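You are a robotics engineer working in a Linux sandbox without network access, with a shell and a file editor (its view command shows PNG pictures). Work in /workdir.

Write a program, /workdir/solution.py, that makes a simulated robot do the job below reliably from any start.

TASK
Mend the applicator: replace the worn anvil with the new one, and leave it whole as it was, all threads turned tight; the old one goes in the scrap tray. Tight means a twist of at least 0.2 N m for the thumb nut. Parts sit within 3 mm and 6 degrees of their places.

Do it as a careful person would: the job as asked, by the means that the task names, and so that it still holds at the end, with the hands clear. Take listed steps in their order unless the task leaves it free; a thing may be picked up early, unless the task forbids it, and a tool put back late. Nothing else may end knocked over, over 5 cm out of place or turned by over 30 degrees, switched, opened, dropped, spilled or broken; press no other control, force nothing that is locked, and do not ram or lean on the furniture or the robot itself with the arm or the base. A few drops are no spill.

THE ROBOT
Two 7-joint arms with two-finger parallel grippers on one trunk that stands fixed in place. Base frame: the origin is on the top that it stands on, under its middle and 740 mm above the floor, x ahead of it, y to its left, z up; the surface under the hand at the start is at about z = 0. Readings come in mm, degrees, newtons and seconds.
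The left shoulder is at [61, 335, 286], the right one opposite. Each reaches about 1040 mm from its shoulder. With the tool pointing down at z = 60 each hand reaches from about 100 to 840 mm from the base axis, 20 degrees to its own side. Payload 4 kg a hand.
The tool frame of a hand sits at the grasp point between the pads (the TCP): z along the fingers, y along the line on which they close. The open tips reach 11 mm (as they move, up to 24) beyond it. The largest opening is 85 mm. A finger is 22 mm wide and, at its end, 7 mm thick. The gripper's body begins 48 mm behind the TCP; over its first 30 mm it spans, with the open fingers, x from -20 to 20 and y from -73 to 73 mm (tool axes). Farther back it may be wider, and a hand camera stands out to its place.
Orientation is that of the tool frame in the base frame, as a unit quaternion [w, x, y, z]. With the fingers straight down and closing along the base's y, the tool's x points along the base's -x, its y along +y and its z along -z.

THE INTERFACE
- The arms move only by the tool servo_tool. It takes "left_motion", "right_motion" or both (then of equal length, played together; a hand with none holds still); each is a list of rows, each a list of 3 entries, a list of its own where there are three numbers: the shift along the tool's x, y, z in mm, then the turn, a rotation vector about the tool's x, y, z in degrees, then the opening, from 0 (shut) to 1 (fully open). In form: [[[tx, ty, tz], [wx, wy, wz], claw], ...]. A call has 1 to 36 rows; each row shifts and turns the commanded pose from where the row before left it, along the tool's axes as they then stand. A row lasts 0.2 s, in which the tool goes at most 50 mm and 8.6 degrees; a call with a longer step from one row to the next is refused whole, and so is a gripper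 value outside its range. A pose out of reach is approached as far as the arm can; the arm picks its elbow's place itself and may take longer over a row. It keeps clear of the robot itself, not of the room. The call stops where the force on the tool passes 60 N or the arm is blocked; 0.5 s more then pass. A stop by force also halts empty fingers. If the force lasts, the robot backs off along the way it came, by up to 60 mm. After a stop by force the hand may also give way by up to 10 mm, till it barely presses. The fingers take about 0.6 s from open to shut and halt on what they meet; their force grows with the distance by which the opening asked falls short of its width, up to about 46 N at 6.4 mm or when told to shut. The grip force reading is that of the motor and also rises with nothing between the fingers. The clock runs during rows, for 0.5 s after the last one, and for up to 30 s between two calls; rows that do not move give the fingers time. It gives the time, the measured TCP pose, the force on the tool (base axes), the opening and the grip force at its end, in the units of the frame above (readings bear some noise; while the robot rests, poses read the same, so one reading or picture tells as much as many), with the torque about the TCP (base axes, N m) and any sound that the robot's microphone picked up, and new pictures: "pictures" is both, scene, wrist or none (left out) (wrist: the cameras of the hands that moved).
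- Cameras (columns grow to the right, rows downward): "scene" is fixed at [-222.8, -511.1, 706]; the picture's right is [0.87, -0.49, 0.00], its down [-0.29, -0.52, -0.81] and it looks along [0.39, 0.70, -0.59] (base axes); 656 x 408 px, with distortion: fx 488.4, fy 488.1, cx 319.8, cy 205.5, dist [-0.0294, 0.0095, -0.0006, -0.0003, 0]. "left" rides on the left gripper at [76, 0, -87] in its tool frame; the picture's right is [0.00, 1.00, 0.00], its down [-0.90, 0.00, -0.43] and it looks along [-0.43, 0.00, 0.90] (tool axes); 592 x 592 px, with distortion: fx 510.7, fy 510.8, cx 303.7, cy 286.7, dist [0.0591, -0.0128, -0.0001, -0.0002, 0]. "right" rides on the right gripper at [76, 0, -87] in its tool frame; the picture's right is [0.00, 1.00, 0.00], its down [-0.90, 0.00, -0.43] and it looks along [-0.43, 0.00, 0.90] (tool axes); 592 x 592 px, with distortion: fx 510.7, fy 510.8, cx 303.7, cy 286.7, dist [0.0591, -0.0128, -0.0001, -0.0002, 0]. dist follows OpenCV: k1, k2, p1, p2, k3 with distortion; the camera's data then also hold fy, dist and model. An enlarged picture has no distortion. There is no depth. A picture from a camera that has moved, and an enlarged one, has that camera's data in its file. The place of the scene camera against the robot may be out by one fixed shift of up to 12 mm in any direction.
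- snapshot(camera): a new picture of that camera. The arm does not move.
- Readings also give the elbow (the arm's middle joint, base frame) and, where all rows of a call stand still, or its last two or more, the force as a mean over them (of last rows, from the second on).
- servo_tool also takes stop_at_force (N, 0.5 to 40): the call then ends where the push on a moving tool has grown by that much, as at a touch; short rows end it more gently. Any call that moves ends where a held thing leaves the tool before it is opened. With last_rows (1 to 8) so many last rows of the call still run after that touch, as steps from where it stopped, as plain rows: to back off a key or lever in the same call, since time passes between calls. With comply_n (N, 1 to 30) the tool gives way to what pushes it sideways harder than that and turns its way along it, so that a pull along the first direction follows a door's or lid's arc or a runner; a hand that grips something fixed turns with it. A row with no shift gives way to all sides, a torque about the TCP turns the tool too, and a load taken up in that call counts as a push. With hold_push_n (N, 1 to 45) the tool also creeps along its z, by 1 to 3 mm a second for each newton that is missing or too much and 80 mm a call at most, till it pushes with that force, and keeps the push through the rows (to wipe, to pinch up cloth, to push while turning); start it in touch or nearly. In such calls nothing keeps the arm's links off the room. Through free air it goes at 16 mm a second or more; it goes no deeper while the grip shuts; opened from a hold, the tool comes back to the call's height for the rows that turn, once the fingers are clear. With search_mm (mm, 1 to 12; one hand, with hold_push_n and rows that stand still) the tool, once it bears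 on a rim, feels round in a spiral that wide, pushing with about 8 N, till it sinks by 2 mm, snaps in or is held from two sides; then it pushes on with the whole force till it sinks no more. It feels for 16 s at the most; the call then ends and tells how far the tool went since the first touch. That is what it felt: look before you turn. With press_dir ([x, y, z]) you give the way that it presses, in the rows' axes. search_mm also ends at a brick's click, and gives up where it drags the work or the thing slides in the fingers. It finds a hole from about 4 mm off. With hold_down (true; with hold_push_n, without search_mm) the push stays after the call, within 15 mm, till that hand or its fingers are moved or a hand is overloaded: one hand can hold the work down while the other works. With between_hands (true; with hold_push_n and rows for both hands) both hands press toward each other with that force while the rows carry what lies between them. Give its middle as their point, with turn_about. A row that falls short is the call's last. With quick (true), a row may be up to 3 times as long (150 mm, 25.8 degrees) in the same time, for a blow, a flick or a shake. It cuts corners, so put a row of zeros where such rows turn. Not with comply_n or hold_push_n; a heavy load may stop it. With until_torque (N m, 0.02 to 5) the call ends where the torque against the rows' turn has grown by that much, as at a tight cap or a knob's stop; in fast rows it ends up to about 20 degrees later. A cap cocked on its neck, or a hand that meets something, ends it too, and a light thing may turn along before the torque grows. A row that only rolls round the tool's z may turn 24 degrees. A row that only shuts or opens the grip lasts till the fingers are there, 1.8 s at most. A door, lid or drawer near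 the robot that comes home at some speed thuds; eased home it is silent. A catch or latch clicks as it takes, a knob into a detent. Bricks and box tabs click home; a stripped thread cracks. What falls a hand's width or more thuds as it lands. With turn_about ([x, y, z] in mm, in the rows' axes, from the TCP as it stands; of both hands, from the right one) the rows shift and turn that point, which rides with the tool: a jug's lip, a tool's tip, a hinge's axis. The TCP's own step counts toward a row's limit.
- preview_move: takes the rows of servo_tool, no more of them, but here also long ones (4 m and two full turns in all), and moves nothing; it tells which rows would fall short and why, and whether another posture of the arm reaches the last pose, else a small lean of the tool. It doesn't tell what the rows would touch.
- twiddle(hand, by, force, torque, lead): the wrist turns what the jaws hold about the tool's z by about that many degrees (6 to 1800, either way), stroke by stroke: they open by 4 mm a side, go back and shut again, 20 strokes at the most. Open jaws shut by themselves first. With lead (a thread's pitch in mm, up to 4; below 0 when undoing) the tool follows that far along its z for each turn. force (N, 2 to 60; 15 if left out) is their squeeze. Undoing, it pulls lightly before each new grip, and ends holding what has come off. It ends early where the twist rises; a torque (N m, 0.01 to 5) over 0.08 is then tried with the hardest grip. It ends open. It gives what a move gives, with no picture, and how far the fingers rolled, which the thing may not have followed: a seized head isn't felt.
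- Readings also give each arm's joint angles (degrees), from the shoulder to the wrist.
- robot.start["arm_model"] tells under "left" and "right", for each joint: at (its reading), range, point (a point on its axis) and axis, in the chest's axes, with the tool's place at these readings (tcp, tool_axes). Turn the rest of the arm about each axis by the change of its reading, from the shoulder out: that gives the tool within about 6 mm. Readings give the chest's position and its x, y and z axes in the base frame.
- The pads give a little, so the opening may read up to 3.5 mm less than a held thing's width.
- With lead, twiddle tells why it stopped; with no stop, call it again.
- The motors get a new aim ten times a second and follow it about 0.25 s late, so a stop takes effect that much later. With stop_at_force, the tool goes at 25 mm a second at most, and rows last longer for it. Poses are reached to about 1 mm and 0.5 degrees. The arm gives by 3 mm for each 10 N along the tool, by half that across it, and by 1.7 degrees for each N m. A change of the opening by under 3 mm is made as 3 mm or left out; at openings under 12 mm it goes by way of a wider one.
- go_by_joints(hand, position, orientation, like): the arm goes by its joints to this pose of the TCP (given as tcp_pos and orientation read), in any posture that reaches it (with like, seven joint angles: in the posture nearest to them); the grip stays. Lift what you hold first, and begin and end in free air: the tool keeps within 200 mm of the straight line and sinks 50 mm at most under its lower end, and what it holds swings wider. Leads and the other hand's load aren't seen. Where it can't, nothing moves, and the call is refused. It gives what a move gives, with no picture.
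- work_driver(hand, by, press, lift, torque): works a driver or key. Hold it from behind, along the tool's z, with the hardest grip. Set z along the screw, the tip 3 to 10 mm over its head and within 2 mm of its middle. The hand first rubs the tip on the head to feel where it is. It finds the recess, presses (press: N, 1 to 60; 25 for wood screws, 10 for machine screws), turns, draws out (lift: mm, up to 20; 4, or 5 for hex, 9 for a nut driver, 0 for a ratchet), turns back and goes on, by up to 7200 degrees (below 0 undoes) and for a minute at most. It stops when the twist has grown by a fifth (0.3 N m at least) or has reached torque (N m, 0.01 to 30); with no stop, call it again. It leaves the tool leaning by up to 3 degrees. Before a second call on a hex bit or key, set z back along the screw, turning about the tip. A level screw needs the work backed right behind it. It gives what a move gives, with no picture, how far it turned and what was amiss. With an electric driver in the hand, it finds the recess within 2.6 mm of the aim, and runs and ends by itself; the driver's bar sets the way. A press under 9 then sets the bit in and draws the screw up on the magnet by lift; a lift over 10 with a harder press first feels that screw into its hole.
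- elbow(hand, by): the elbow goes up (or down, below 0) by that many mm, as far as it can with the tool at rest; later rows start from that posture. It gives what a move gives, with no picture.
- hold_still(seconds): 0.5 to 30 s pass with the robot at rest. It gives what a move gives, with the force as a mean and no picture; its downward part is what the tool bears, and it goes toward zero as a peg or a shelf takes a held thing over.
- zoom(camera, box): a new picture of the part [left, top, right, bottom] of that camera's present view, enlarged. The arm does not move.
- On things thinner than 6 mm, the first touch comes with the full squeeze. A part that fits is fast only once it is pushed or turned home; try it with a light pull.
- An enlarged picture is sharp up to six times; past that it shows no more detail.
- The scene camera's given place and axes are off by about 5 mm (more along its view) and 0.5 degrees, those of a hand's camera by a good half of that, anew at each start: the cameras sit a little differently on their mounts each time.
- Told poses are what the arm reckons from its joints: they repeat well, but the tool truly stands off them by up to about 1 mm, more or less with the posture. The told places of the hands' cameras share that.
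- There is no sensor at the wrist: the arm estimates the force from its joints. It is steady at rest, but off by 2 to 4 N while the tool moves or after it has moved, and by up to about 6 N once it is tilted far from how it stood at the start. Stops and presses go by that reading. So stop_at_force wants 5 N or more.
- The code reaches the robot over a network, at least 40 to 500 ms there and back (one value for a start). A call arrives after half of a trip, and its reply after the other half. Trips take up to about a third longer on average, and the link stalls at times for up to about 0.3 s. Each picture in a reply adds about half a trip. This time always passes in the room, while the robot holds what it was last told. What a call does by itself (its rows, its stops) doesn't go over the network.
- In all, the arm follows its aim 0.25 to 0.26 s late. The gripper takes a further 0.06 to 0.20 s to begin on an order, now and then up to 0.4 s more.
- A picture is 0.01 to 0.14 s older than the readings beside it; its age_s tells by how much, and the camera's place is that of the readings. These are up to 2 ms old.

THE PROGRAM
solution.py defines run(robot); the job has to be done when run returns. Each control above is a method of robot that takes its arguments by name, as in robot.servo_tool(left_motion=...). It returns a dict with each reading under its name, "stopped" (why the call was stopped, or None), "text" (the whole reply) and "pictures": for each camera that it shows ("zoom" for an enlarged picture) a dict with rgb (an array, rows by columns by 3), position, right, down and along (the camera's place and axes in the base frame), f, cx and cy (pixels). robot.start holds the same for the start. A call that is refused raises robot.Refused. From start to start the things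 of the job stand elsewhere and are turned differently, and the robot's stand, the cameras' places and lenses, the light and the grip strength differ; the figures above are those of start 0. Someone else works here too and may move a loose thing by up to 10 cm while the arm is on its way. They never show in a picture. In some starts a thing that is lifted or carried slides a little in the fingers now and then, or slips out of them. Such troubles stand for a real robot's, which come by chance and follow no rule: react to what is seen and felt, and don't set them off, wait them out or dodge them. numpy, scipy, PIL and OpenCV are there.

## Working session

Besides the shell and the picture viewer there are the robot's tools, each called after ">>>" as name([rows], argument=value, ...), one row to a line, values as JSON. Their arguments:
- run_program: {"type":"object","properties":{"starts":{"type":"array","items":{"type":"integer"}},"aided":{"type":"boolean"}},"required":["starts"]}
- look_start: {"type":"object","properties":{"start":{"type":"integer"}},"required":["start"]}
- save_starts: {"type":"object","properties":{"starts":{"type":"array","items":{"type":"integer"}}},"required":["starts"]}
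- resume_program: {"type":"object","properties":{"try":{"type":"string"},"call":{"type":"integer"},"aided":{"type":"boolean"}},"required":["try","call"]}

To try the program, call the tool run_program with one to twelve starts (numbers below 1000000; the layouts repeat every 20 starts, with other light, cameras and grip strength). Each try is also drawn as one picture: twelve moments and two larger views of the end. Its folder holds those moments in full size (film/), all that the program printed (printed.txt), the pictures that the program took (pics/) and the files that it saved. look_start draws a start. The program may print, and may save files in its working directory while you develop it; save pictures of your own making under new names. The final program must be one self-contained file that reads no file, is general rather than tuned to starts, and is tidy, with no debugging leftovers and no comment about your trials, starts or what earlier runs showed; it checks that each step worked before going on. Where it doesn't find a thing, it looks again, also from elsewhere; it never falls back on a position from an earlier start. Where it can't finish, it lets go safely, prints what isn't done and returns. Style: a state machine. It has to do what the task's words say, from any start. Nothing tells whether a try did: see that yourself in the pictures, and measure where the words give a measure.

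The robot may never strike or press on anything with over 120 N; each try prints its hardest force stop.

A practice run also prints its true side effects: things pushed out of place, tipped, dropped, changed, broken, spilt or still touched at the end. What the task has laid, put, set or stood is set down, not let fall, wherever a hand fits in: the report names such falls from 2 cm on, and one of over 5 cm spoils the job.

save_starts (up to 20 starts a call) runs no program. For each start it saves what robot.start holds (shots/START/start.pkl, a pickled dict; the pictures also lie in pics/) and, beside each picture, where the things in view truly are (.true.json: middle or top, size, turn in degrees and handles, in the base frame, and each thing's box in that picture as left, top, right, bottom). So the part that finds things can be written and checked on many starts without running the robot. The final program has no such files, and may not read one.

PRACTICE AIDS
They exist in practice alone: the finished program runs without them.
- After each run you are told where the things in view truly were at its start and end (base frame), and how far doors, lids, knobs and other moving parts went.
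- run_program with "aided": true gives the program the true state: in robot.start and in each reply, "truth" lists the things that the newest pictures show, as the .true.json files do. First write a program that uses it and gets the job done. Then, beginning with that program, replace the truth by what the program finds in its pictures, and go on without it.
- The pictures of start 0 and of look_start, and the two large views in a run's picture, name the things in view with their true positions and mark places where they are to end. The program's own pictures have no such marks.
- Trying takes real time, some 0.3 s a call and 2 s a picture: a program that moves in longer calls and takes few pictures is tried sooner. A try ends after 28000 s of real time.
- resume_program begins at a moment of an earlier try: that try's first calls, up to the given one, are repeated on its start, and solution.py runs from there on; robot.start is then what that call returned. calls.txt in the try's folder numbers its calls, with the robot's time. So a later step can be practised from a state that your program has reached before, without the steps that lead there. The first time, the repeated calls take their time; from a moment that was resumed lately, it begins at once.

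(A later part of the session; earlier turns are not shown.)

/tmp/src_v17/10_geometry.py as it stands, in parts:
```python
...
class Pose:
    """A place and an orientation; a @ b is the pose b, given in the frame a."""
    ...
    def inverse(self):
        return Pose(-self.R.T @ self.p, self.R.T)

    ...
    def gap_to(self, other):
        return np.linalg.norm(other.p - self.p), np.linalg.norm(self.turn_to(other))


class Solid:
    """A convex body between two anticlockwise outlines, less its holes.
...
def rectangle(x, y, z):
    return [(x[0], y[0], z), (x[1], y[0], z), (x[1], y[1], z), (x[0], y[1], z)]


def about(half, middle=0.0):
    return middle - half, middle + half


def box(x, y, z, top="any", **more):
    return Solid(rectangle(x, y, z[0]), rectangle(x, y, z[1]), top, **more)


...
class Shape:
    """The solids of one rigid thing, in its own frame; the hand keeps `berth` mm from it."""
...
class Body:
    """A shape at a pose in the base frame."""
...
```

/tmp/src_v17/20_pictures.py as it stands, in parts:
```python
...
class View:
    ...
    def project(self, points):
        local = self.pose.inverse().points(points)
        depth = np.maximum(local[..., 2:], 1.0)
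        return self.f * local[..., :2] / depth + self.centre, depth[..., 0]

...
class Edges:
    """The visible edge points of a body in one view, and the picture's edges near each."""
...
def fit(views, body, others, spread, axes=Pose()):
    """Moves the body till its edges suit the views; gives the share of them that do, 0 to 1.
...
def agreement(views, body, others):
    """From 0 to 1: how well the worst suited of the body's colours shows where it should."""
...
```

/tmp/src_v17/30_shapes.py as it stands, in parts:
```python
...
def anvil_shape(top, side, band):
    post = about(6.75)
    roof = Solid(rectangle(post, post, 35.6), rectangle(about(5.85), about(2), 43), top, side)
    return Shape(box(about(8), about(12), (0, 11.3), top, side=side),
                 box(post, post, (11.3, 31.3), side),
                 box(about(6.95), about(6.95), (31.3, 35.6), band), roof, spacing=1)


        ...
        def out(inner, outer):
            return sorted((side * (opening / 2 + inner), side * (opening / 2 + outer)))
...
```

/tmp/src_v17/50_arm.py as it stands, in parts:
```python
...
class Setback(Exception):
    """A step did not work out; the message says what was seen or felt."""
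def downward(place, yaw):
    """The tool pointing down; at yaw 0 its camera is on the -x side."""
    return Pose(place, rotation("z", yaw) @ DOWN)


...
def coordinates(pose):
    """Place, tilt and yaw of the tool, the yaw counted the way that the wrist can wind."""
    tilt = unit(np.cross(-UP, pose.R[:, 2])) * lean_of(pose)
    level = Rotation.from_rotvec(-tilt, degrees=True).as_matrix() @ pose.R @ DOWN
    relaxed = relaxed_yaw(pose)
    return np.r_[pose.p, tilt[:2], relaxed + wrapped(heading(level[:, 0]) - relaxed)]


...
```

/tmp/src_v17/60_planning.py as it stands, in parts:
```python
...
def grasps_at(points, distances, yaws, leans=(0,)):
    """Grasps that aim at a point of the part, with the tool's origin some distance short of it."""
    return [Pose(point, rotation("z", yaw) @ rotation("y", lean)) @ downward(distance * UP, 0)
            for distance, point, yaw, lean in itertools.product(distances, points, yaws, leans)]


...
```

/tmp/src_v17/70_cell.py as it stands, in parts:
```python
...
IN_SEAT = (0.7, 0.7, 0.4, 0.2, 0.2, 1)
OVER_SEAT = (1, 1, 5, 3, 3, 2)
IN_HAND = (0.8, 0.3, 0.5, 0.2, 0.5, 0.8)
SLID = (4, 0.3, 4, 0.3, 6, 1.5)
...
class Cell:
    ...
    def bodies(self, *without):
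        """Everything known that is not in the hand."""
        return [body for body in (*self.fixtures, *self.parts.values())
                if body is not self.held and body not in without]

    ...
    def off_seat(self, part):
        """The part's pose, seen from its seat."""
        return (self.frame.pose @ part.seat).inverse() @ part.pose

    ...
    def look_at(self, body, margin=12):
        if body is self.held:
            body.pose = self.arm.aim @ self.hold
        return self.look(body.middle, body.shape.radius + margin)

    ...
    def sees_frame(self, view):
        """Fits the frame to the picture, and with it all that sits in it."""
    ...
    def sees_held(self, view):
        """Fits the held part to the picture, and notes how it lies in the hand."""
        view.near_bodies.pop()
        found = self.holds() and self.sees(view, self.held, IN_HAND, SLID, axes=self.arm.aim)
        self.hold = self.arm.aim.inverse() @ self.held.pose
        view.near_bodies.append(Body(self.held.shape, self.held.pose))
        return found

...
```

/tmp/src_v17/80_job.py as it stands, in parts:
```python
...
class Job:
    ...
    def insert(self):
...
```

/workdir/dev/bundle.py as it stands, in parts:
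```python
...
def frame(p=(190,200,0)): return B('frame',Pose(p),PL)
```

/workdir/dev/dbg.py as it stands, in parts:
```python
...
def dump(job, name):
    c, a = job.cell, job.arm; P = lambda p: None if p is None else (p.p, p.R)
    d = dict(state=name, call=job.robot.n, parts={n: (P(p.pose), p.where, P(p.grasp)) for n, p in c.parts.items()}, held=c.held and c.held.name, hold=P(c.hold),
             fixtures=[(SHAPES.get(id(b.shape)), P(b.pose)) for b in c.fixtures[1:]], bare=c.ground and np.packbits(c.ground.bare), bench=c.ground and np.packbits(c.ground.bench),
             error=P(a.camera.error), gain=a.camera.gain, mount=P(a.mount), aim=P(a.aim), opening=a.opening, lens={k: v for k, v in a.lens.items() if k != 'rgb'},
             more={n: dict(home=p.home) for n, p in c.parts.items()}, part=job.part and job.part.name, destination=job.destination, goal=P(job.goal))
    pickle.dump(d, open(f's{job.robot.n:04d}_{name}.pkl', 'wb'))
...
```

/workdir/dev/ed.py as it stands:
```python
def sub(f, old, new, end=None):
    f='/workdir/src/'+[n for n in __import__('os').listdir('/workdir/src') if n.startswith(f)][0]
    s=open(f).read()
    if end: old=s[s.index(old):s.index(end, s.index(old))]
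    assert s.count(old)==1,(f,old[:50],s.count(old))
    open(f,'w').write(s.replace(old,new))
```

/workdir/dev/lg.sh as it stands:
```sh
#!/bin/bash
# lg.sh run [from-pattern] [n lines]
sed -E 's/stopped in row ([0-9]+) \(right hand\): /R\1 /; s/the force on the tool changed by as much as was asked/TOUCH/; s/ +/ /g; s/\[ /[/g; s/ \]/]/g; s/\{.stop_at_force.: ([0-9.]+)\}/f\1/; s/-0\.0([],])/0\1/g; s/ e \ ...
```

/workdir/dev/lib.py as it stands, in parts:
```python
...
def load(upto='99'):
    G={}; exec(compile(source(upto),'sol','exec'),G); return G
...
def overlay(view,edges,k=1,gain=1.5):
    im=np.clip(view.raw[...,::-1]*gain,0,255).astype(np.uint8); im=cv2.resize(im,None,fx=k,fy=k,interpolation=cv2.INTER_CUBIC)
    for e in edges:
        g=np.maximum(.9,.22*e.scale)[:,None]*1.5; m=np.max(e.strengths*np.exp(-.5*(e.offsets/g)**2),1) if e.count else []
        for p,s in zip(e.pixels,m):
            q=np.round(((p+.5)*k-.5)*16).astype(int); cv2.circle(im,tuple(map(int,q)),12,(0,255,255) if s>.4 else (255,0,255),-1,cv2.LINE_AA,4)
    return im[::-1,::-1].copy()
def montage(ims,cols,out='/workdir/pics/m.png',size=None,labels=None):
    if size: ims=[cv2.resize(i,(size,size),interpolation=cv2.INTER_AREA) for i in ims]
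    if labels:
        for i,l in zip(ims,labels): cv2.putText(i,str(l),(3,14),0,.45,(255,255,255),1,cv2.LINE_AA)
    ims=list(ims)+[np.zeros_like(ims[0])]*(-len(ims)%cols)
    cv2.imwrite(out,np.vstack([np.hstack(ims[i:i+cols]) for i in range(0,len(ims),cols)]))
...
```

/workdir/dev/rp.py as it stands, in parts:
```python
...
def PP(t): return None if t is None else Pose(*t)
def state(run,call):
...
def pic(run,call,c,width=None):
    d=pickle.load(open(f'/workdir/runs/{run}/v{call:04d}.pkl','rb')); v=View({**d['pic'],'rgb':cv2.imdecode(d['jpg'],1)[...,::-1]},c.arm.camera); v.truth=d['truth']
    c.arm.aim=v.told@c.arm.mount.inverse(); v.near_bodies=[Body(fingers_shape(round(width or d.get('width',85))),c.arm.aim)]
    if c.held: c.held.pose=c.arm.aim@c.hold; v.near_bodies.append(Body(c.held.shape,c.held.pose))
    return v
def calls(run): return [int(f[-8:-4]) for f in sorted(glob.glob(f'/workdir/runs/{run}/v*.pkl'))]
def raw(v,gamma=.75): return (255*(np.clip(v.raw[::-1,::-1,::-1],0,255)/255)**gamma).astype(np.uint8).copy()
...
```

```bash
cd /workdir && W=160 dev/lg.sh 020_start57 "== approach new anvil" 42 | grep -v "agree" ; echo; W=160 dev/lg.sh 020_start54 "== approach new anvil" 130 | grep -v "agree\|zoom\|fit ? "
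```

```text
== approach new anvil -> seat (call 272, real 1426)
 TRUE [98.0, 9.0, 22.0] -134.0 0 mine [98.6 8.8 21.2]
 #274 t553 servo29 [113.1 25.1 84.3 -15.9 14.8 46.3] F [1.7 -2. -1.] Tz -0.12 w 30.0 0.0 j [40 54 -57 101 31 66 118] 
 #275 t556 elbow0 {'by': 300} [113.1 25.3 84.7 -15.8 14.7 46.3] F [0.6 -0.5 -0.8] Tz -0.11 w 30.0 0.0 j [69 38 -7 103 -7 58 156] 
 TEXT right hand out of reach, approached as far as the arm can: row 1
 #276 zoom [184, 181, 418, 415]
 fit NEW_ANVIL sup 0.54 moved [1.0, 0.99, 0.26] [0, 0.01, -0.13] -> [99.6 9.8 -0.] yaw -133.79 tilt [-0. -0.]
== take new anvil -> seat (call 276, real 1442)
 TRUE [98.0, 9.0, 22.0] -134.0 0 mine [99.6 9.8 21.5]
 #277 t557 servo3 [110.4 21.3 69.9 -16. 15.5 46.3] F [0.7 -1.6 -0.5] Tz -0.02 w 30.0 0.1 j [69 40 -6 104 -8 56 158] 
 #278 t559 servo6 f12 [102.4 14. 43.2 -16. 15.5 46.3] F [-0.3 0.2 -0.6] Tz 0.05 w 30.0 0.1 j [69 42 -7 106 -8 51 157] 
== lift new anvil -> seat (call 278, real 1446)
 TRUE [98.0, 9.0, 22.0] -134.0 0 mine [99.6 9.8 21.5]
 #279 t560 servo1 [102.5 14. 43.5 -15.9 15.5 46.3] F [-0.4 0.4 -0.3] Tz 0.03 w 14.0 43.9 j [69 42 -7 106 -8 51 157] 
 #280 t563 servo10 f15 [114.9 26.3 85.4 -15.9 15.5 46.2] F [1.3 -1.1 -2.2] Tz -0.10 w 14.0 44.2 j [68 39 -7 102 -7 59 156] 
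 #281 zoom [146, 225, 456, 535]
 fit NEW_ANVIL sup 0.49 moved [-1.3, 0.31, 0.26] [0.0, 0.6, -0.15] -> [111.7 22.5 40.7] yaw -133.57 tilt [0.8 0.5]
 fit NEW_ANVIL sup 0.60 moved [-4.08, 0.11, 4.46] [0.03, 1.36, -0.01] -> [112.4 22.9 35.8] yaw -133.69 tilt [1.2 1.1]
== carry new anvil -> seat (call 281, real 1455)
 TRUE [111.0, 22.0, 63.0] -134.0 0 mine [112.8 23.3 57.3]
 #284 t573 servo35 [115.3 149. 103.8 0.3 -20.9 -179.5] F [0.1 1.6 -0.5] Tz -0.07 w 14.0 44.2 j [113 40 25 98 7 46 -97] 
== insert new anvil -> seat (call 284, real 1477)
 TRUE [111.0, 22.0, 63.0] -134.0 0 mine [112.8 23.3 57.3]
 #285 zoom [24, 37, 578, 591]
 fit NEW_ANVIL sup 0.49 moved [0.18, -0.05, 0] [0.04, 0.72, 0] -> [119.5 149.2 54.6] yaw 0.58 tilt [-1. -0.1]
 fit NEW_ANVIL sup 0.48 moved [-0.1, -0.09, 0.52] [0.09, 1.19, 0.04] -> [119.6 149.3 54.] yaw 0.55 tilt [-1.5 -0.2]
 fit ? sup 0.73 moved [-0.58, 0.38, -0.25] [-0.09, -0.12, -0.03] -> [140.1 149.9 -1.] yaw 0.15 tilt [-0.1 0.1]
 #286 t574 servo2 [113.8 150.3 92.5 -0.2 -19.8 -180.2] F [0. 0.3 -0.2] Tz -0.13 w 14.0 44.2 j [112 41 25 98 6 45 -97] 
 #287 zoom [24, 36, 578, 591]
 fit NEW_ANVIL sup 0.49 moved [-0.09, -0.07, 0.31] [0.01, 0.21, 0.16] -> [117.4 150.4 42.7] yaw -0.34 tilt [-0.1 -0.]
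 fit NEW_ANVIL sup 0.49 moved [-0.83, -0.12, 1.44] [0.03, 0.67, 0.19] -> [117.3 150.4 41.4] yaw -0.37 tilt [-0.6 -0.]
 fit ? sup 0.72 moved [-0.61, 0.43, -0.14] [-0.08, -0.09, -0.02] -> [140.1 150. -0.9] yaw 0.16 tilt [-0.1 0.1]
 #288 t576 servo2 [114.8 150. 93.2 0.1 -19.8 -179.7] F [-0.4 0.4 -0.5] Tz -0.19 w 14.0 43.6 j [112 41 24 98 6 45 -96] 
 #289 zoom [25, 38, 577, 591]
 fit NEW_ANVIL sup 0.48 moved [-0.21, 0.01, 0.27] [0.01, 0.17, 0.22] -> [118.3 150. 43.] yaw -0.05 tilt [-0.3 -0.1]
 fit NEW_ANVIL sup 0.47 moved [-1.04, 0.01, 1.52] [0.02, 0.68, 0.58] -> [118.1 150. 41.5] yaw -0.38 tilt [-0.8 -0.3]
 fit ? sup 0.70 moved [-0.59, 0.35, -0.21] [-0.08, -0.09, -0.02] -> [140.1 149.9 -0.9] yaw 0.16 tilt [-0.1 0.1]
 #290 t578 servo4 f12 [114. 150. 74.5 -0.2 -19.5 -179.2] F [-2.1 1.7 1.4] Tz -0.04 w 14.0 43.6 j [109 42 21 98 8 43 -98] 
== release new anvil -> seat (call 290, real 1493)
 TRUE [120.0, 150.0, 71.0] 0.0 2 mine [118.2 149.9 64.5]
 #291 t579 servo1 [114.7 149.5 74.5 -0.4 -19.8 -179.1] F [0.3 1.1 0.1] Tz -0.03 w 30.0 0.1 j [109 42 21 98 8 44 -99] 

== approach new anvil -> seat (call 251, real 1300)
 TRUE [40.0, 240.0, 22.0] 63.0 0 mine [40.6 239.9 21.4]
 #253 t522 servo36 [168.8 59.3 105.5 13.1 -6.2 54.6] F [0.4 -0.5 -0.3] Tz -0.04 w 29.9 0.1 j [49 28 -36 125 50 26 110] 
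 #254 t525 servo9 [32.5 225.9 88.8 13.3 -6.9 62.4] F [-1.8 0.2 -0.7] Tz 0.04 w 29.9 0.0 j [76 45 -35 95 51 45 106] 
 #255 t526 elbow0 {'by': 300} [32.7 226. 89.2 13.3 -6.9 62.4] F [-0.7 0.5 -0.6] Tz 0.05 w 29.9 0.0 j [85 41 -20 95 36 38 116] 
 TEXT right hand out of reach, approached as far as the arm can: row 1
 fit NEW_ANVIL sup 0.71 moved [-0.14, -0.26, 0.82] [0, -0.01, 0.54] -> [40.5 239.7 0.7] yaw 62.95 tilt [0. 0.]
== take new anvil -> seat (call 256, real 1316)
 TRUE [40.0, 240.0, 22.0] 63.0 0 mine [40.5 239.7 22.2]
 #257 t528 servo3 [33.8 229.3 72.2 13.4 -6.7 62.9] F [-0.9 -0.4 0.] Tz -0.06 w 29.9 0.0 j [85 43 -19 95 38 36 115] 
 #258 t530 servo6 f12 [36.8 235.9 44.4 13.4 -6.7 62.9] F [-0.1 -0.1 0.6] Tz 0.16 w 29.9 0.1 j [86 46 -17 95 40 33 114] 
== lift new anvil -> seat (call 258, real 1321)
 TRUE [40.0, 240.0, 22.0] 63.0 0 mine [40.5 239.7 22.2]
 #259 t532 servo1 [37.1 235.9 44.8 13.4 -6.7 62.9] F [0.3 -0.2 1.1] Tz 0.14 w 14.0 45.9 j [86 46 -17 95 40 33 114] 
 #260 t534 servo9 f15 [32.5 225.1 88.7 13.4 -6.7 62.9] F [-0.6 0. -0.2] Tz -0.08 w 14.0 45.7 j [84 42 -21 95 37 38 116] 
 fit NEW_ANVIL sup 0.74 moved [-0.75, 0.18, -0.01] [0.15, -0.95, -0.32] -> [35.3 229.9 44.2] yaw 63.16 tilt [-0.5 -0.7]
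 fit NEW_ANVIL sup 0.74 moved [-0.56, 0.18, -0.38] [0.22, -1.43, -0.29] -> [35.3 229.8 44.5] yaw 63.12 tilt [-0.8 -1.1]
== carry new anvil -> seat (call 261, real 1332)
 TRUE [34.0, 229.0, 65.0] 63.0 0 mine [35.1 229.6 65.7]
 #264 t540 servo13 [163.2 199.7 99.9 0.3 -13.9 0.] F [-1.2 -0.6 -1.7] Tz 0.07 w 14.0 44.9 j [84 42 -5 86 22 52 79] 
== insert new anvil -> seat (call 264, real 1343)
 TRUE [34.0, 229.0, 65.0] 63.0 0 mine [35.1 229.6 65.7]
 fit NEW_ANVIL sup 0.67 moved [0.09, -0.06, -0.18] [0.08, -0.3, 0.13] -> [167.7 199.8 55.7] yaw 0.28 tilt [-0.2 -0.1]
 fit NEW_ANVIL sup 0.67 moved [0.34, -0.06, -0.59] [0.14, -0.61, 0.2] -> [167.5 199.8 56.] yaw 0.20 tilt [-0.5 -0.]
 #266 t542 servo2 [163.8 199.7 88.3 0.4 -14. 0.1] F [0.1 0.2 -0.6] Tz 0.15 w 14.0 45.7 j [84 44 -5 87 22 51 78] 
 fit NEW_ANVIL sup 0.55 moved [0.06, 0.03, -0.03] [0.03, 0.04, 0.31] -> [168.8 199.9 44.3] yaw -0.04 tilt [-0.2 -0.1]
 fit NEW_ANVIL sup 0.55 moved [-0.06, 0.05, 0.16] [0.03, 0.15, 0.6] -> [168.9 200. 44.1] yaw -0.32 tilt [-0. -0.2]
 #268 t544 servo4 f12 [164.5 199.5 73.1 0.4 -14.1 0.1] F [-1.2 -1.1 6.4] Tz 0.22 w 14.0 45.9 j [84 45 -4 87 23 49 78] 
== release new anvil -> seat (call 268, real 1355)
 TRUE [168.0, 200.0, 65.0] 0.0 1 mine [168.7 199.9 65.8]
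 #269 t546 servo1 [164.5 199.3 73. 0.4 -14. 0.1] F [-0.5 0.4 -0.3] Tz 0.22 w 29.9 0.1 j [84 45 -4 88 23 49 78] 
 #270 t548 servo4 [153.4 199.5 113. 0. -13.8 0.1] F [0.7 0.4 -0.3] Tz -0.08 w 29.9 0.0 j [84 42 -6 85 22 55 79] 
 fit NEW_ANVIL sup 0.41 moved [0.04, -0.18, 0.48] [-0.06, 0.05, -0.15] -> [168.8 199.5 28.8] yaw 0.13 tilt [0. 0.]
 fit NEW_ANVIL sup 0.40 moved [-0.63, -0.2, 1.27] [-0.12, -0.07, -0.14] -> [168.2 199.5 29.6] yaw 0.13 tilt [-0.1 0.1]
!! SETBACK release the new anvil is not where it was put
== recover new anvil -> seat (call 271, real 1363)
 TRUE [168.0, 200.0, 50.0] 0.0 0 mine [168.8 199.7 49.9]
 #272 t550 servo1 [153.6 199.4 112.7 -0.1 -13.8 0.1] F [0.7 0.4 -0.3] Tz -0.08 w 29.9 0.2 j [84 42 -6 85 22 55 79] 
 #273 t552 servo9 f15 [143.1 199.4 157.4 0. -13.8 0.2] F [0. 0.3 -0.5] Tz -0.06 w 29.9 0.1 j [85 38 -7 82 21 61 79] 
== search new anvil -> seat (call 273, real 1370)
 TRUE [168.0, 200.0, 50.0] 0.0 0 mine [168.8 199.7 49.9]
 #275 t555 servo6 [119.8 200.6 225.8 0.2 0.1 -1.6] F [-0.9 1. 0.] Tz 0.25 w 29.9 0.1 j [75 35 -15 74 9 72 88] 
 #276 t556 servo1 [119.7 200.6 225.7 0.2 0.1 -1.6] F [-0.9 0.9 0.] Tz 0.25 w 85.3 0.0 j [75 35 -15 74 9 72 88] 
 #279 t563 servo26 [177.2 246.8 225.5 0.1 0.1 -101.7] F [0.3 0.2 -0.2] Tz 0.08 w 85.3 0.1 j [81 42 5 60 -3 78 2] 
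 #282 t568 servo15 [216.9 195.1 226. -0.2 0.1 -186.3] F [-0.4 2.1 0.1] Tz 0.25 w 85.3 0.1 j [86 37 25 71 -15 75 -68] 
 fit NEW_ANVIL sup 0.50 moved [0.03, 0.11, 0.27] [-0.24, -0.14, -0.19] -> [168.9 199.7 28.6] yaw 0.08 tilt [-0.1 0.2]
 fit NEW_ANVIL sup 0.50 moved [0.02, 0.12, -6.72] [-0.24, -0.13, -0.19] -> [168.9 199.7 28.6] yaw 0.08 tilt [-0.1 0.2]
 fit NEW_ANVIL sup 0.50 moved [1.3, 1.44, 0.26] [-0.02, -0.01, 12.13] -> [168.8 199.8 28.6] yaw -179.87 tilt [-0. 0.]
 fit NEW_ANVIL sup 0.50 moved [-1.3, -1.15, 0.28] [-0.02, -0.01, -11.73] -> [168.8 199.8 28.6] yaw 0.27 tilt [-0. 0.]
 fit NEW_ANVIL sup 0.17 moved [1.96, -1.14, -0.2] [0.0, 0.0, -4.27] -> [167.1 184.5 38.3] yaw 103.73 tilt [54.5 13.3]
 fit NEW_ANVIL sup 0.33 moved [1.68, 1.45, -0.2] [-0.02, -0.02, 5.66] -> [169.2 199.8 28.2] yaw 89.66 tilt [-0. 0.]
 fit NEW_ANVIL sup 0.20 moved [1.17, -1.09, -0.03] [0, 0.0, 6.3] -> [166.2 219.7 38.5] yaw 78.30 tilt [55. -11.4]
 fit NEW_ANVIL sup 0.50 moved [1.32, 1.41, 0.27] [-0.25, -0.12, 11.98] -> [168.9 199.7 28.6] yaw 179.98 tilt [-0.1 0.2]
 fit NEW_ANVIL sup 0.50 moved [-1.27, -1.18, 0.27] [-0.21, -0.18, -11.91] -> [168.9 199.7 28.6] yaw 0.09 tilt [-0.2 0.2]
 fit NEW_ANVIL sup 0.17 moved [-2.59, -1.3, 2.23] [-0.72, -15.88, -4.27] -> [220.6 202.8 101.9] yaw 3.10 tilt [-17.2 -29.]
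 fit NEW_ANVIL sup 0.18 moved [0.49, -0.09, -5.18] [19.36, -20.49, 10.76] -> [216.6 199.4 92.4] yaw -3.57 tilt [-5.2 -16.8]
 fit NEW_ANVIL sup 0.17 moved [0.32, -1.81, 0.29] [8.09, -14.2, 6.63] -> [222.2 198.8 98.7] yaw -12.59 tilt [-27.5 -5.9]
 fit NEW_ANVIL sup 0.17 moved [0.49, 0.87, -1.45] [-3.05, -4.97, -2.97] -> [225.7 202.5 94.5] yaw 5.53 tilt [-36.4 -8.7]
 fit NEW_ANVIL sup 0.17 moved [-1.01, 0.9, 1.32] [-3.28, -11.16, -1.25] -> [221.1 199. 98.9] yaw -169.67 tilt [-28. 14.6]
 fit NEW_ANVIL sup 0.32 moved [-1.45, 0.45, -2.31] [-11.7, -9.98, -4.92] -> [223.9 207.2 94.3] yaw 27.75 tilt [-23.1 -36.]
 fit NEW_ANVIL sup 0.19 moved [0.05, -1.86, -0.1] [-4.23, -9.49, 3.58] -> [225. 202.1 98.9] yaw -121.09 tilt [-28.8 -21.7]
 fit NEW_ANVIL sup 0.19 moved [0.79, 0.04, -3.33] [8.32, -2.37, 3.61] -> [223.8 202.8 93.4] yaw -38.14 tilt [-23.6 -25.4]
== choose new anvil -> seat (call 283, real 1419)
 TRUE [168.0, 200.0, 50.0] 0.0 0 mine [168.8 199.8 50.1]
== plan new anvil -> seat (call 283, real 1419)
 TRUE [168.0, 200.0, 50.0] 0.0 0 mine [168.8 199.8 50.1]
== approach new anvil -> seat (call 285, real 1442)
 TRUE [168.0, 200.0, 50.0] 0.0 0 mine [168.8 199.8 50.1]
 #287 t596 servo36 [168.9 199. 117.6 -0.1 -0.5 -0.5] F [-0.8 -0.5 -0.9] Tz 0.11 w 29.5 0.1 j [70 43 -16 82 13 57 91] 
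 fit NEW_ANVIL sup 0.48 moved [-0.01, -0.25, 0.55] [0.02, 0.18, 0.12] -> [169. 199.5 28.7] yaw 0.18 tilt [0.1 0.1]
 fit NEW_ANVIL sup 0.49 moved [-0.71, -0.23, 1.98] [0.09, 0.32, 0.06] -> [168.2 199.6 30.1] yaw 0.12 tilt [0.2 0.1]
== take new anvil -> seat (call 288, real 1457)
 TRUE [168.0, 200.0, 50.0] 0.0 0 mine [169. 199.6 50.2]
 #289 t599 servo3 [167.7 199.4 101.7 -0.3 0.3 0.3] F [-0.8 -0.6 0.3] Tz 0.18 w 29.5 0.0 j [69 44 -16 82 13 56 92] 
 #290 t601 servo6 f12 [167.9 199.7 73.7 -0.3 0.3 0.3] F [-0.7 -1.3 0.9] Tz 0.17 w 29.5 0.1 j [69 47 -16 84 14 52 91] 
== lift new anvil -> seat (call 290, real 1463)
 TRUE [168.0, 200.0, 50.0] 0.0 0 mine [169. 199.6 50.2]
 #291 t602 servo1 [168. 199.7 73.8 -0.3 0.3 0.3] F [-0.7 -1.1 1.1] Tz 0.17 w 14.0 46.4 j [69 47 -16 84 14 52 91] 
 #292 t604 servo4 f15 [167.8 199.4 93.3 -0.3 0.3 0.3] F [0.4 -0.2 0.8] Tz -0.05 w 11.9 2.3 j [69 45 -16 83 14 55 91] 
 fit NEW_ANVIL sup 0.15 moved [0.13, 0.25, -0.01] [-0.11, -0.15, 0.06] -> [168.6 200.2 49.7] yaw 0.29 tilt [0.1 0.1]
 fit NEW_ANVIL sup 0.28 moved [2.92, 0.42, 8.86] [-0.08, -5.0, 0.22] -> [167.6 200.3 40.9] yaw 0.15 tilt [-4.7 0.1]
!! SETBACK lift the new anvil is not to be seen in the hand
== recover new anvil -> seat (call 293, real 1471)
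 TRUE [168.0, 200.0, 50.0] 0.0 0 mine [168.8 200. 71.2]
 #294 t606 servo1 [167.9 200. 94.6 -0.2 0.2 0.3] F [0.6 0.3 3.2] Tz 0.09 w 0.0 36.2 j [69 45 -16 83 14 55 91] 
 #295 t607 servo1 [167.9 200. 94.6 -0.2 0.2 0.3] F [0.4 0.2 3.3] Tz 0.08 w 0.0 36.1 j [69 45 -16 83 14 55 91] 
 #296 t608 servo9 f15 [168.1 199.6 104.8 -0.3 0.3 0.3] F [0.2 1.2 0.5] Tz 0.14 w 0.0 36.5 j [70 44 -15 82 12 56 93] R3 the held thing left the tool; the command
!! SETBACK recover R3 the held thing left the tool; the commanded pose is now the measured one
== recover new anvil -> seat (call 296, real 1479)
 TRUE [168.0, 200.0, 50.0] 0.0 0 mine [168.8 200. 71.2]
 #297 t609 servo1 [168.1 199.6 104.7 -0.3 0.3 0.3] F [0.2 1.4 0.5] Tz 0.14 w 0.0 37.1 j [70 44 -15 82 12 56 93] 
 #298 t612 servo10 f15 [168.5 199.7 149.9 -0.2 0.3 0.3] F [0.7 -0.9 0.7] Tz 0.15 w 0.0 36.7 j [69 41 -16 79 12 62 93] 
== search new anvil -> seat (call 298, real 1486)
 TRUE [168.0, 200.0, 50.0] 0.0 0 mine [168.8 200. 71.2]
 #300 t614 servo6 [120.5 200.1 224.9 0.2 0.2 -1.5] F [0. 0.6 -0.6] Tz 0.17 w 0.0 36.5 j [73 35 -18 74 10 72 87] 
 #301 t616 servo1 [120.4 200.2 224.5 0.2 0.2 -1.5] F [-0.1 0.7 -0.6] Tz 0.17 w 85.3 0.1 j [73 35 -18 74 10 72 87] 
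 #304 t623 servo26 [178.1 247.5 225.8 -0. -0.3 -101.7] F [0.2 0.5 0.8] Tz 0.19 w 85.3 0.0 j [80 42 2 60 -1 78 1] 
 #307 t628 servo15 [216.6 193.9 225.2 0. 0.2 -186.7] F [-0.4 0.5 -0.3] Tz 0.34 w 85.3 0.0 j [86 37 23 72 -14 74 -70] 
 fit NEW_ANVIL sup 0.50 moved [-0.24, 0.51, 0.72] [-0.34, -0.08, 0.1] -> [168.8 200.1 28.6] yaw 0.35 tilt [-0. 0.3]
 fit NEW_ANVIL sup 0.50 moved [-0.24, 0.51, -6.28] [-0.35, -0.09, 0.11] -> [168.8 200.1 28.6] yaw 0.35 tilt [-0. 0.3]
```

```bash
cd /workdir/dev && export OMP_NUM_THREADS=1; grep -A6 "#271 zoom" ../runs/020_start54/log.txt | cut -c1-140; cat > /tmp/a1.py <<'EOF'
import sys; sys.path.insert(0,'/workdir/dev')
from rp import *
def crop(im,v,p,half=32):
    px,d=v.project(p); px=v.size-1-px; r=int(half*v.f/d); im=np.pad(im,((300,300),(300,300),(0,0))); x,y=np.int32(px)+300
    return cv2.resize(im[y-r:y+r,x-r:x+r],(440,440),interpolation=cv2.INTER_CUBIC)
ims=[];ims2=[]
for run,n,sp in (('020_start57',281,SLID),('020_start57',281,IN_HAND),('020_start46',298,OVER_SEAT),('020_start54',271,IN_SEAT)):
    c=state(run,n); a=c.parts['new anvil']
    if sp in(OVER_SEAT,IN_SEAT): c.held=None; a.where='seat'; a.pose=PP(c.d['goal'])
    else: c.held=a; c.hold=a.grasp.inverse()
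    v=pic(run,n,c)
    if c.held: v.near_bodies.pop()
    s=fit([v],a,c.bodies(a),sp,c.arm.aim if c.held else Pose()); print(s,agreement([v],a,c.bodies(a)),a.middle,[(t['centre'],t['size']) for t in v.truth if t['name']=='new anvil'])
    e=Edges(v,a,c.bodies(a),2)
    ims.append(crop(raw(v),v,a.middle)); ims2.append(crop(overlay(v,[e],gain=1.3),v,a.middle))
os.system('rm -f /workdir/pics/m.png'); montage(ims+ims2,4)
EOF
python /tmp/a1.py
```

```text
  #271 zoom [85, 87, 513, 516]
    fit ? sup 0.52 moved [0.08, -0.29, 0.29] [0.03, 0.01, 0.1] -> [190.8 199.8   0.4] yaw 0.27 tilt [-0. -0.]
    fit NEW_ANVIL sup 0.41 moved [0.04, -0.18, 0.48] [-0.06, 0.05, -0.15] -> [168.8 199.5  28.8] yaw 0.13 tilt [0. 0.]
    agree 0.28
    fit NEW_ANVIL sup 0.40 moved [-0.63, -0.2, 1.27] [-0.12, -0.07, -0.14] -> [168.2 199.5  29.6] yaw 0.13 tilt [-0.1  0.1]
    agree 0.27
!! SETBACK release the new anvil is not where it was put
0.580311692236358 0.18975887 [112.87  23.31  57.12] [([111.0, 22.0, 63.0], [24.0, 16.0, 43.0])]
0.4870167418260355 0.18228872 [112.03  22.71  62.29] [([111.0, 22.0, 63.0], [24.0, 16.0, 43.0])]
0.5554420983474664 0.8709403 [117.52 149.99  51.68] [([118.0, 150.0, 50.0], [24.0, 16.0, 43.0])]
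0.4095540529248756 0.27770936 [168.88 199.5   50.33] [([168.0, 200.0, 50.0], [24.0, 16.0, 43.0])]
```

View /workdir/pics/m.png

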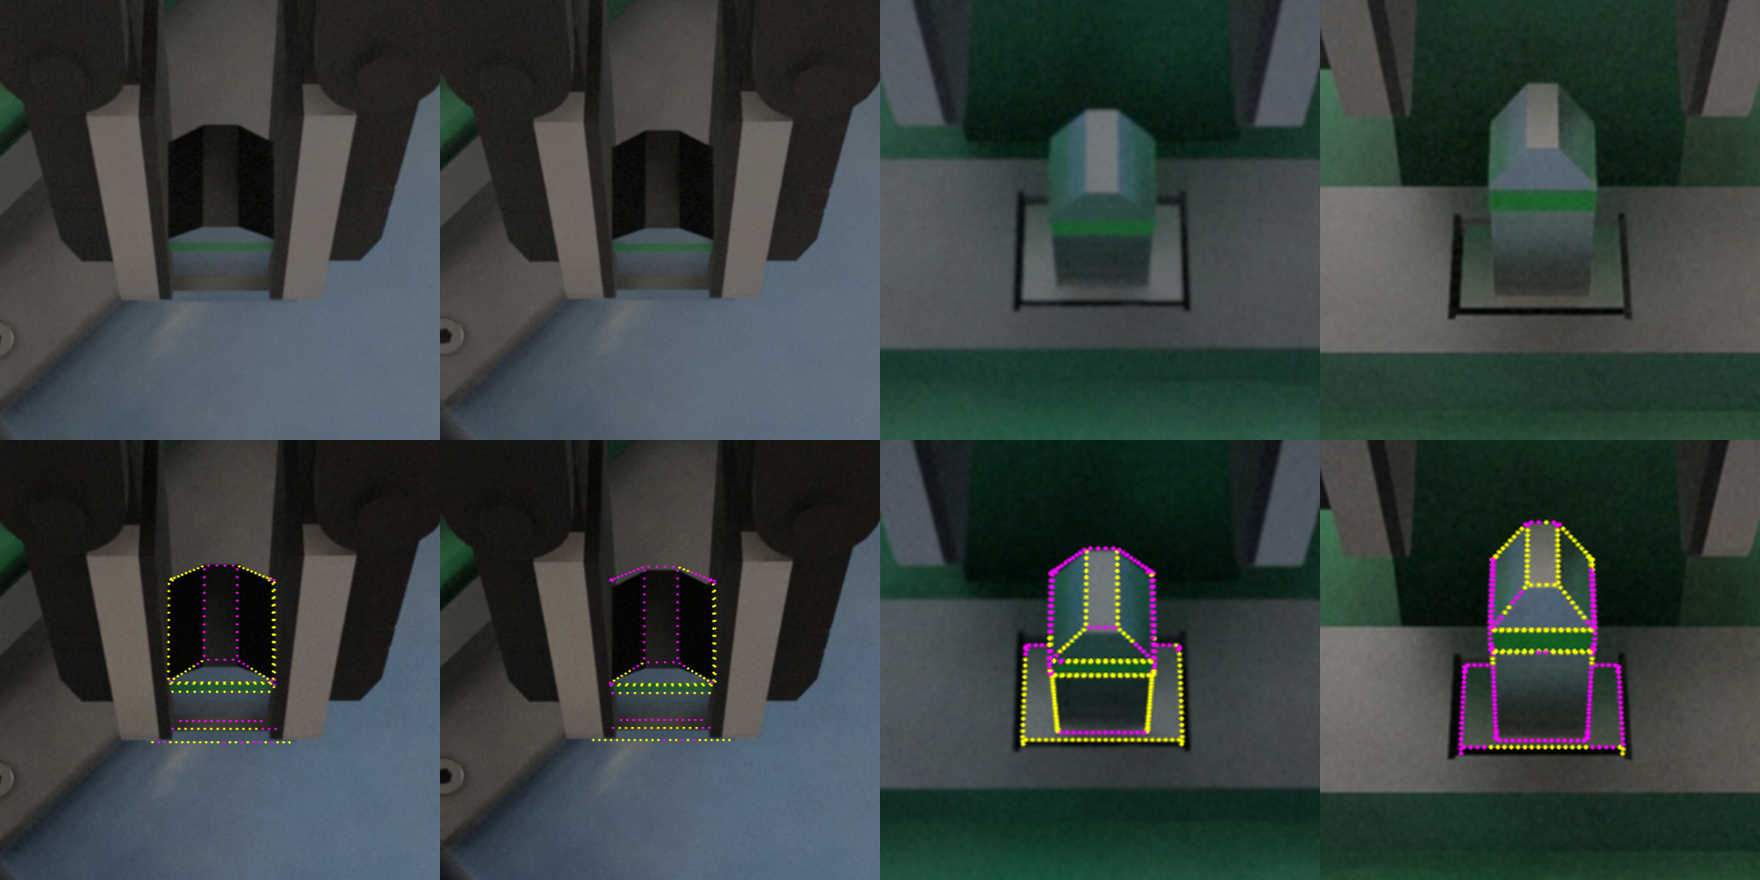

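```bash
cd /workdir/dev && export OMP_NUM_THREADS=1; python - <<'EOF'
from ed import sub
sub('30','''def anvil_shape(top, side, band):
    post = about(6.75)
    roof = Solid(rectangle(post, post, 35.6), rectangle(about(5.85), about(2), 43), top, side)
    return Shape(box(about(8), about(12), (0, 11.3), top, side=side),''','''def anvil_shape(top, side, band):
    post = about(6.75)
    roof = Solid(rectangle(post, post, 35.6), rectangle(about(5.85), about(2), 43), top, side)
    return Shape(box(about(8), about(12), (0, 11.3), side),''')
sub('70','''        for body in (self.frame, *seated):
            body.pose = whole.pose @ inward @ body.pose
        return True''','''        for part in seated:
            part.pose = whole.pose @ inward @ part.pose
        self.frame.pose = whole.pose
        return True''')
EOF
cat > h1.py <<'EOF'
import sys; sys.path.insert(0,'/workdir/dev')
from rp import *
TR={'worn anvil':'worn anvil','new anvil':'new anvil','keeper':'anvil keeper','guide':'terminal guide','far nut':'thumb nut','near nut':'thumb nut','ram':'applicator ram'}
SP={'hand':IN_HAND,'old':(4,.3,4,.3,6,1.5),'s15':(1.5,.3,4,.3,6,3),'s08':(.8,.3,4,.3,6,3)}
k=int(sys.argv[1]); out=[]
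for d in sorted(glob.glob('/workdir/runs/020_*')+glob.glob('/workdir/runs/016_*'))[k::2]:
    run=d.split('/')[-1]; C=calls(run)
    for f in sorted(glob.glob(d+'/s*_lift.pkl')+glob.glob(d+'/s*_set_down.pkl')+glob.glob(d+'/s*_insert.pkl')):
        n0=int(f.split('/')[-1][1:5]); dd=pickle.load(open(f,'rb'))
        if dd['part'] not in('new anvil','worn anvil','ram'): continue
        nx=[n for n in C if n>n0]
        if not nx: continue
        n=nx[1] if dd['destination']=='tray' and dd['state']=='set_down' else nx[0]
        if n>n0+4: continue
        c=state(run,n0+1); a=c.parts[dd['part']]
        if c.d['state']!=dd['state']: continue
        if dd['state']=='lift': c.held=a; c.hold=a.grasp.inverse()
        v=pic(run,n,c); v.near_bodies.pop(); T=[t for t in v.truth if t['name']==TR[a.name] and 'centre' in t]
        if not T: continue
        T=np.array(T[0]['centre']); ax=downward((0,0,0),coordinates(c.arm.aim)[5]); r={}
        for name,sp in SP.items():
            b=Body(a.shape,a.pose); s=fit([v],b,c.bodies(a),sp,ax if name[0]=='s' else c.arm.aim); r[name]=(s,ax.R.T@(b.middle-T))
        out.append((run,n,a.name,dd['state'],r))
pickle.dump(out,open(f'/tmp/h1_{k}.pkl','wb'))
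EOF
time (python h1.py 0 & python h1.py 1; wait)
cat > /tmp/h2.py <<'EOF'
import pickle,numpy as np
np.set_printoptions(suppress=True,precision=1)
O=sum((pickle.load(open(f'/tmp/h1_{k}.pkl','rb')) for k in (0,1)),[])
for part in('new anvil','worn anvil','ram'):
    R=[o for o in O if o[2]==part and np.abs(o[4]['hand'][1]).max()<15]; print(part,len(R))
    for name in R[0][4]:
        for margin in (.05,.1):
            E=np.array([(r[name] if r[name][0]>r['hand'][0]+margin else r['hand'])[1] for *_,r in R]); print('  ',name,margin,'mean',E.mean(0),'sd',E.std(0),'max',np.abs(E).max(0))
    for run,n,_,st,r in R:
        if r['old'][0]>r['hand'][0]+.05: print('     ',run,n,st,[(k,round(v[0],2),v[1]) for k,v in r.items()])
EOF
python /tmp/h2.py
```

```text
new anvil 38
   hand 0.05 mean [-0.5 -0.  -0.7] sd [0.8 0.7 1.4] max [2.4 1.4 5.9]
   hand 0.1 mean [-0.5 -0.  -0.7] sd [0.8 0.7 1.4] max [2.4 1.4 5.9]
   old 0.05 mean [-0.5 -0.  -0.7] sd [0.9 0.7 1.7] max [2.4 1.4 5.9]
   old 0.1 mean [-0.5 -0.  -0.7] sd [0.8 0.7 1.4] max [2.4 1.4 5.9]
   s15 0.05 mean [-0.6 -0.  -0.6] sd [0.8 0.7 1.7] max [2.4 1.4 5.9]
   s15 0.1 mean [-0.5 -0.  -0.7] sd [0.8 0.7 1.4] max [2.4 1.4 5.9]
   s08 0.05 mean [-0.5 -0.  -0.7] sd [0.8 0.7 1.4] max [2.4 1.4 5.9]
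   s08 0.1 mean [-0.5 -0.  -0.7] sd [0.8 0.7 1.4] max [2.4 1.4 5.9]
      020_start57 281 lift [('hand', 0.5, array([-1.2, -0.3,  0.8])), ('old', 0.59, array([-2.2, -0.4,  5.9])), ('s15', 0.59, array([-2.2, -0.4,  5.7])), ('s08', 0.5, array([-1.2, -0.4,  5.9]))]
      020_start56 241 lift [('hand', 0.66, array([-0.6,  0.4,  0.3])), ('old', 0.71, array([ 1.3,  0.3, -2.9])), ('s15', 0.71, array([ 1.1,  0.3, -2.6])), ('s08', 0.7, array([ 0.8,  0.3, -2.1]))]
worn anvil 33
   hand 0.05 mean [-0.3  0.  -0.8] sd [0.8 0.7 0.5] max [1.9 2.  1.8]
   hand 0.1 mean [-0.3  0.  -0.8] sd [0.8 0.7 0.5] max [1.9 2.  1.8]
   old 0.05 mean [-0.2  0.  -0.9] sd [0.9 0.7 0.5] max [1.9 2.  1.8]
   old 0.1 mean [-0.3  0.  -0.8] sd [0.8 0.7 0.5] max [1.9 2.  1.8]
   s15 0.05 mean [-0.2  0.  -0.9] sd [0.9 0.7 0.5] max [1.9 2.  1.8]
   s15 0.1 mean [-0.3  0.  -0.8] sd [0.8 0.7 0.5] max [1.9 2.  1.8]
   s08 0.05 mean [-0.2  0.  -0.9] sd [0.9 0.7 0.5] max [1.9 2.  1.8]
   s08 0.1 mean [-0.3  0.  -0.8] sd [0.8 0.7 0.5] max [1.9 2.  1.8]
      020_start42 237 lift [('hand', 0.52, array([ 0.4, -1.5, -0.7])), ('old', 0.6, array([ 0.9, -1.6, -1.2])), ('s15', 0.6, array([ 0.8, -1.6, -1.2])), ('s08', 0.6, array([ 0.7, -1.5, -1.1]))]
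ram 60
   hand 0.05 mean [-0.5  0.2  0.4] sd [0.7 0.7 0.8] max [2.1 2.3 2.8]
   hand 0.1 mean [-0.5  0.2  0.4] sd [0.7 0.7 0.8] max [2.1 2.3 2.8]
   old 0.05 mean [-0.5  0.3  0.6] sd [0.8 0.5 0.6] max [2.1 1.2 2.1]
   old 0.1 mean [-0.5  0.3  0.6] sd [0.8 0.5 0.7] max [2.1 1.2 2.1]
   s15 0.05 mean [-0.5  0.2  0.5] sd [0.7 0.6 0.7] max [2.1 2.3 2.8]
   s15 0.1 mean [-0.5  0.2  0.5] sd [0.7 0.6 0.8] max [2.1 2.3 2.8]
   s08 0.05 mean [-0.5  0.2  0.5] sd [0.7 0.6 0.7] max [2.1 2.3 2.8]
   s08 0.1 mean [-0.5  0.2  0.5] sd [0.7 0.6 0.8] max [2.1 2.3 2.8]
      016_start43 76 set_down [('hand', 0.51, array([-0.1, -2.3, -2.8])), ('old', 0.63, array([-2. ,  0.5,  0.9])), ('s15', 0.53, array([-0.3, -2. , -2.4])), ('s08', 0.53, array([-0.3, -1.9, -2.3]))]
      020_start45 71 set_down [('hand', 0.32, array([-0.1, -1.7, -1.9])), ('old', 0.55, array([-0.8,  0.7,  2.1])), ('s15', 0.52, array([ 0.3, -0.8,  0.1])), ('s08', 0.52, array([ 0.3, -0.8,  0.1]))]
      020_start59 74 set_down [('hand', 0.57, array([ 0. , -0.4, -1.1])), ('old', 0.63, array([-1. ,  1.1,  0.8])), ('s15', 0.62, array([-0.6,  0.6,  0.1])), ('s08', 0.62, array([-0.7,  0.6,  0.1]))]
real	0m27.942s
user	0m49.469s
sys	0m1.358s
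```

```bash
cd /workdir/dev && export OMP_NUM_THREADS=1; python - <<'EOF'
from ed import sub
sub('70','SLID = (4, 0.3, 4, 0.3, 6, 1.5)','SLID = (2.5, 0.3, 4, 0.3, 6, 2.5)')
sub('70','needed, found = support + 0.05, trial.pose','needed, found = support + 0.1, trial.pose')
sub('60','grasps_at([(0, 0, 26)], (18, 22, 26), (0, 90), range(-105, 106, 15)))','grasps_at([(0, 0, 26)], (18, 22, 26), (0, 90), range(-150, 151, 15)))')
sub('80','and abs(cell.off_seat(part).p[2]) < 1.5)','and abs(cell.off_seat(part).p[2]) < 3.5)')
sub('80','''        for nudge in ((0, 0), (0, 0), (0, 0.8), (0, -0.8), (0.8, 0), (-0.8, 0)):
            for _ in range(3):
                view = cell.look_at(part, 45)
                if not cell.sees_held(view) or not cell.sees_frame(view):
                    raise Setback(f"the {part.name} and its seat are not both to be seen")
''','''        for attempt, nudge in enumerate(((0, 0), (0, 0), (0, 0.8), (0, -0.8), (0.8, 0), (-0.8, 0))):
            for _ in range(3):
                view = cell.look_at(part, 45)
                if not cell.sees_held(view) or not cell.sees_frame(view):
                    raise Setback(f"the {part.name} and its seat are not both to be seen")
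                if part.grasp.gap_to(cell.hold.inverse())[1] > (4 if attempt else 10):
                    raise Setback(f"the {part.name} has turned in the fingers")
''')
EOF
grep -n "tray" ../src/*.py | grep -v "^../src/30"
```

```text
../src/60_planning.py:73:    """A part of the applicator. `where` is "seat", "bench", "hand" or "tray"; a part on its seat
../src/60_planning.py:160:def tray_places(tray):
../src/60_planning.py:161:    """Poses of an anvil on the tray's floor, those nearest to its middle first."""
../src/60_planning.py:164:    return [tray.pose @ Pose((*spot, 6), rotation("z", yaw)) for spot in spots for yaw in range(0, 360, 15)]
../src/70_cell.py:23:        self.fixtures, self.ground, self.frame, self.nest, self.tray = [TRUNK], None, None, None, None
../src/70_cell.py:144:        if destination == "tray":
../src/70_cell.py:145:            return tray_places(self.tray)
../src/70_cell.py:147:        return parking_places(part, rest, free, {self.tray, self.parts["new anvil"]} - {part})
../src/70_cell.py:262:    def find_tray(self, near=None):
../src/70_cell.py:263:        if not self.find(self.tray, [Pose()], 180, near=near):
../src/70_cell.py:264:            raise Setback("the scrap tray is not to be seen")
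../src/70_cell.py:275:        off, in_tray = self.off_seat(part), self.tray.pose.inverse().points(part.middle)
../src/70_cell.py:278:        elif part.name == "worn anvil" and np.all(np.abs(in_tray) < (45, 60, 35)):
../src/70_cell.py:279:            part.where = "tray"
../src/80_job.py:42:        cell.tray, anvil = Body(TRAY, Pose()), Part("new anvil", Pose(), "bench")
../src/80_job.py:43:        cell.find_tray()
../src/80_job.py:44:        cell.fixtures.append(cell.tray)
../src/80_job.py:55:        if parts["worn anvil"].where != "tray":
../src/80_job.py:57:            moves.append(("worn anvil", "tray"))
../src/80_job.py:151:        above = {"bench": 25, "tray": 55, "seat": part.kind.mouth + 15 - part.seat.p[2]}[self.destination]
../src/80_job.py:157:        if self.destination == "tray":
../src/80_job.py:158:            expected = cell.tray.pose
../src/80_job.py:159:            if not cell.sees(cell.look(), cell.tray, ON_BENCH):
../src/80_job.py:160:                cell.find_tray(cell.tray.middle)
../src/80_job.py:161:            if expected.gap_to(cell.tray.pose)[0] > 5:
../src/80_job.py:282:        if "worn anvil" not in parts or parts["worn anvil"].where != "tray":
../src/80_job.py:283:            undone.insert(0, "the worn anvil is not in the scrap tray")
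../src/80_job.py:285:              "Done: the new anvil is in, both nuts are tight and the worn anvil is in the scrap tray.")
```

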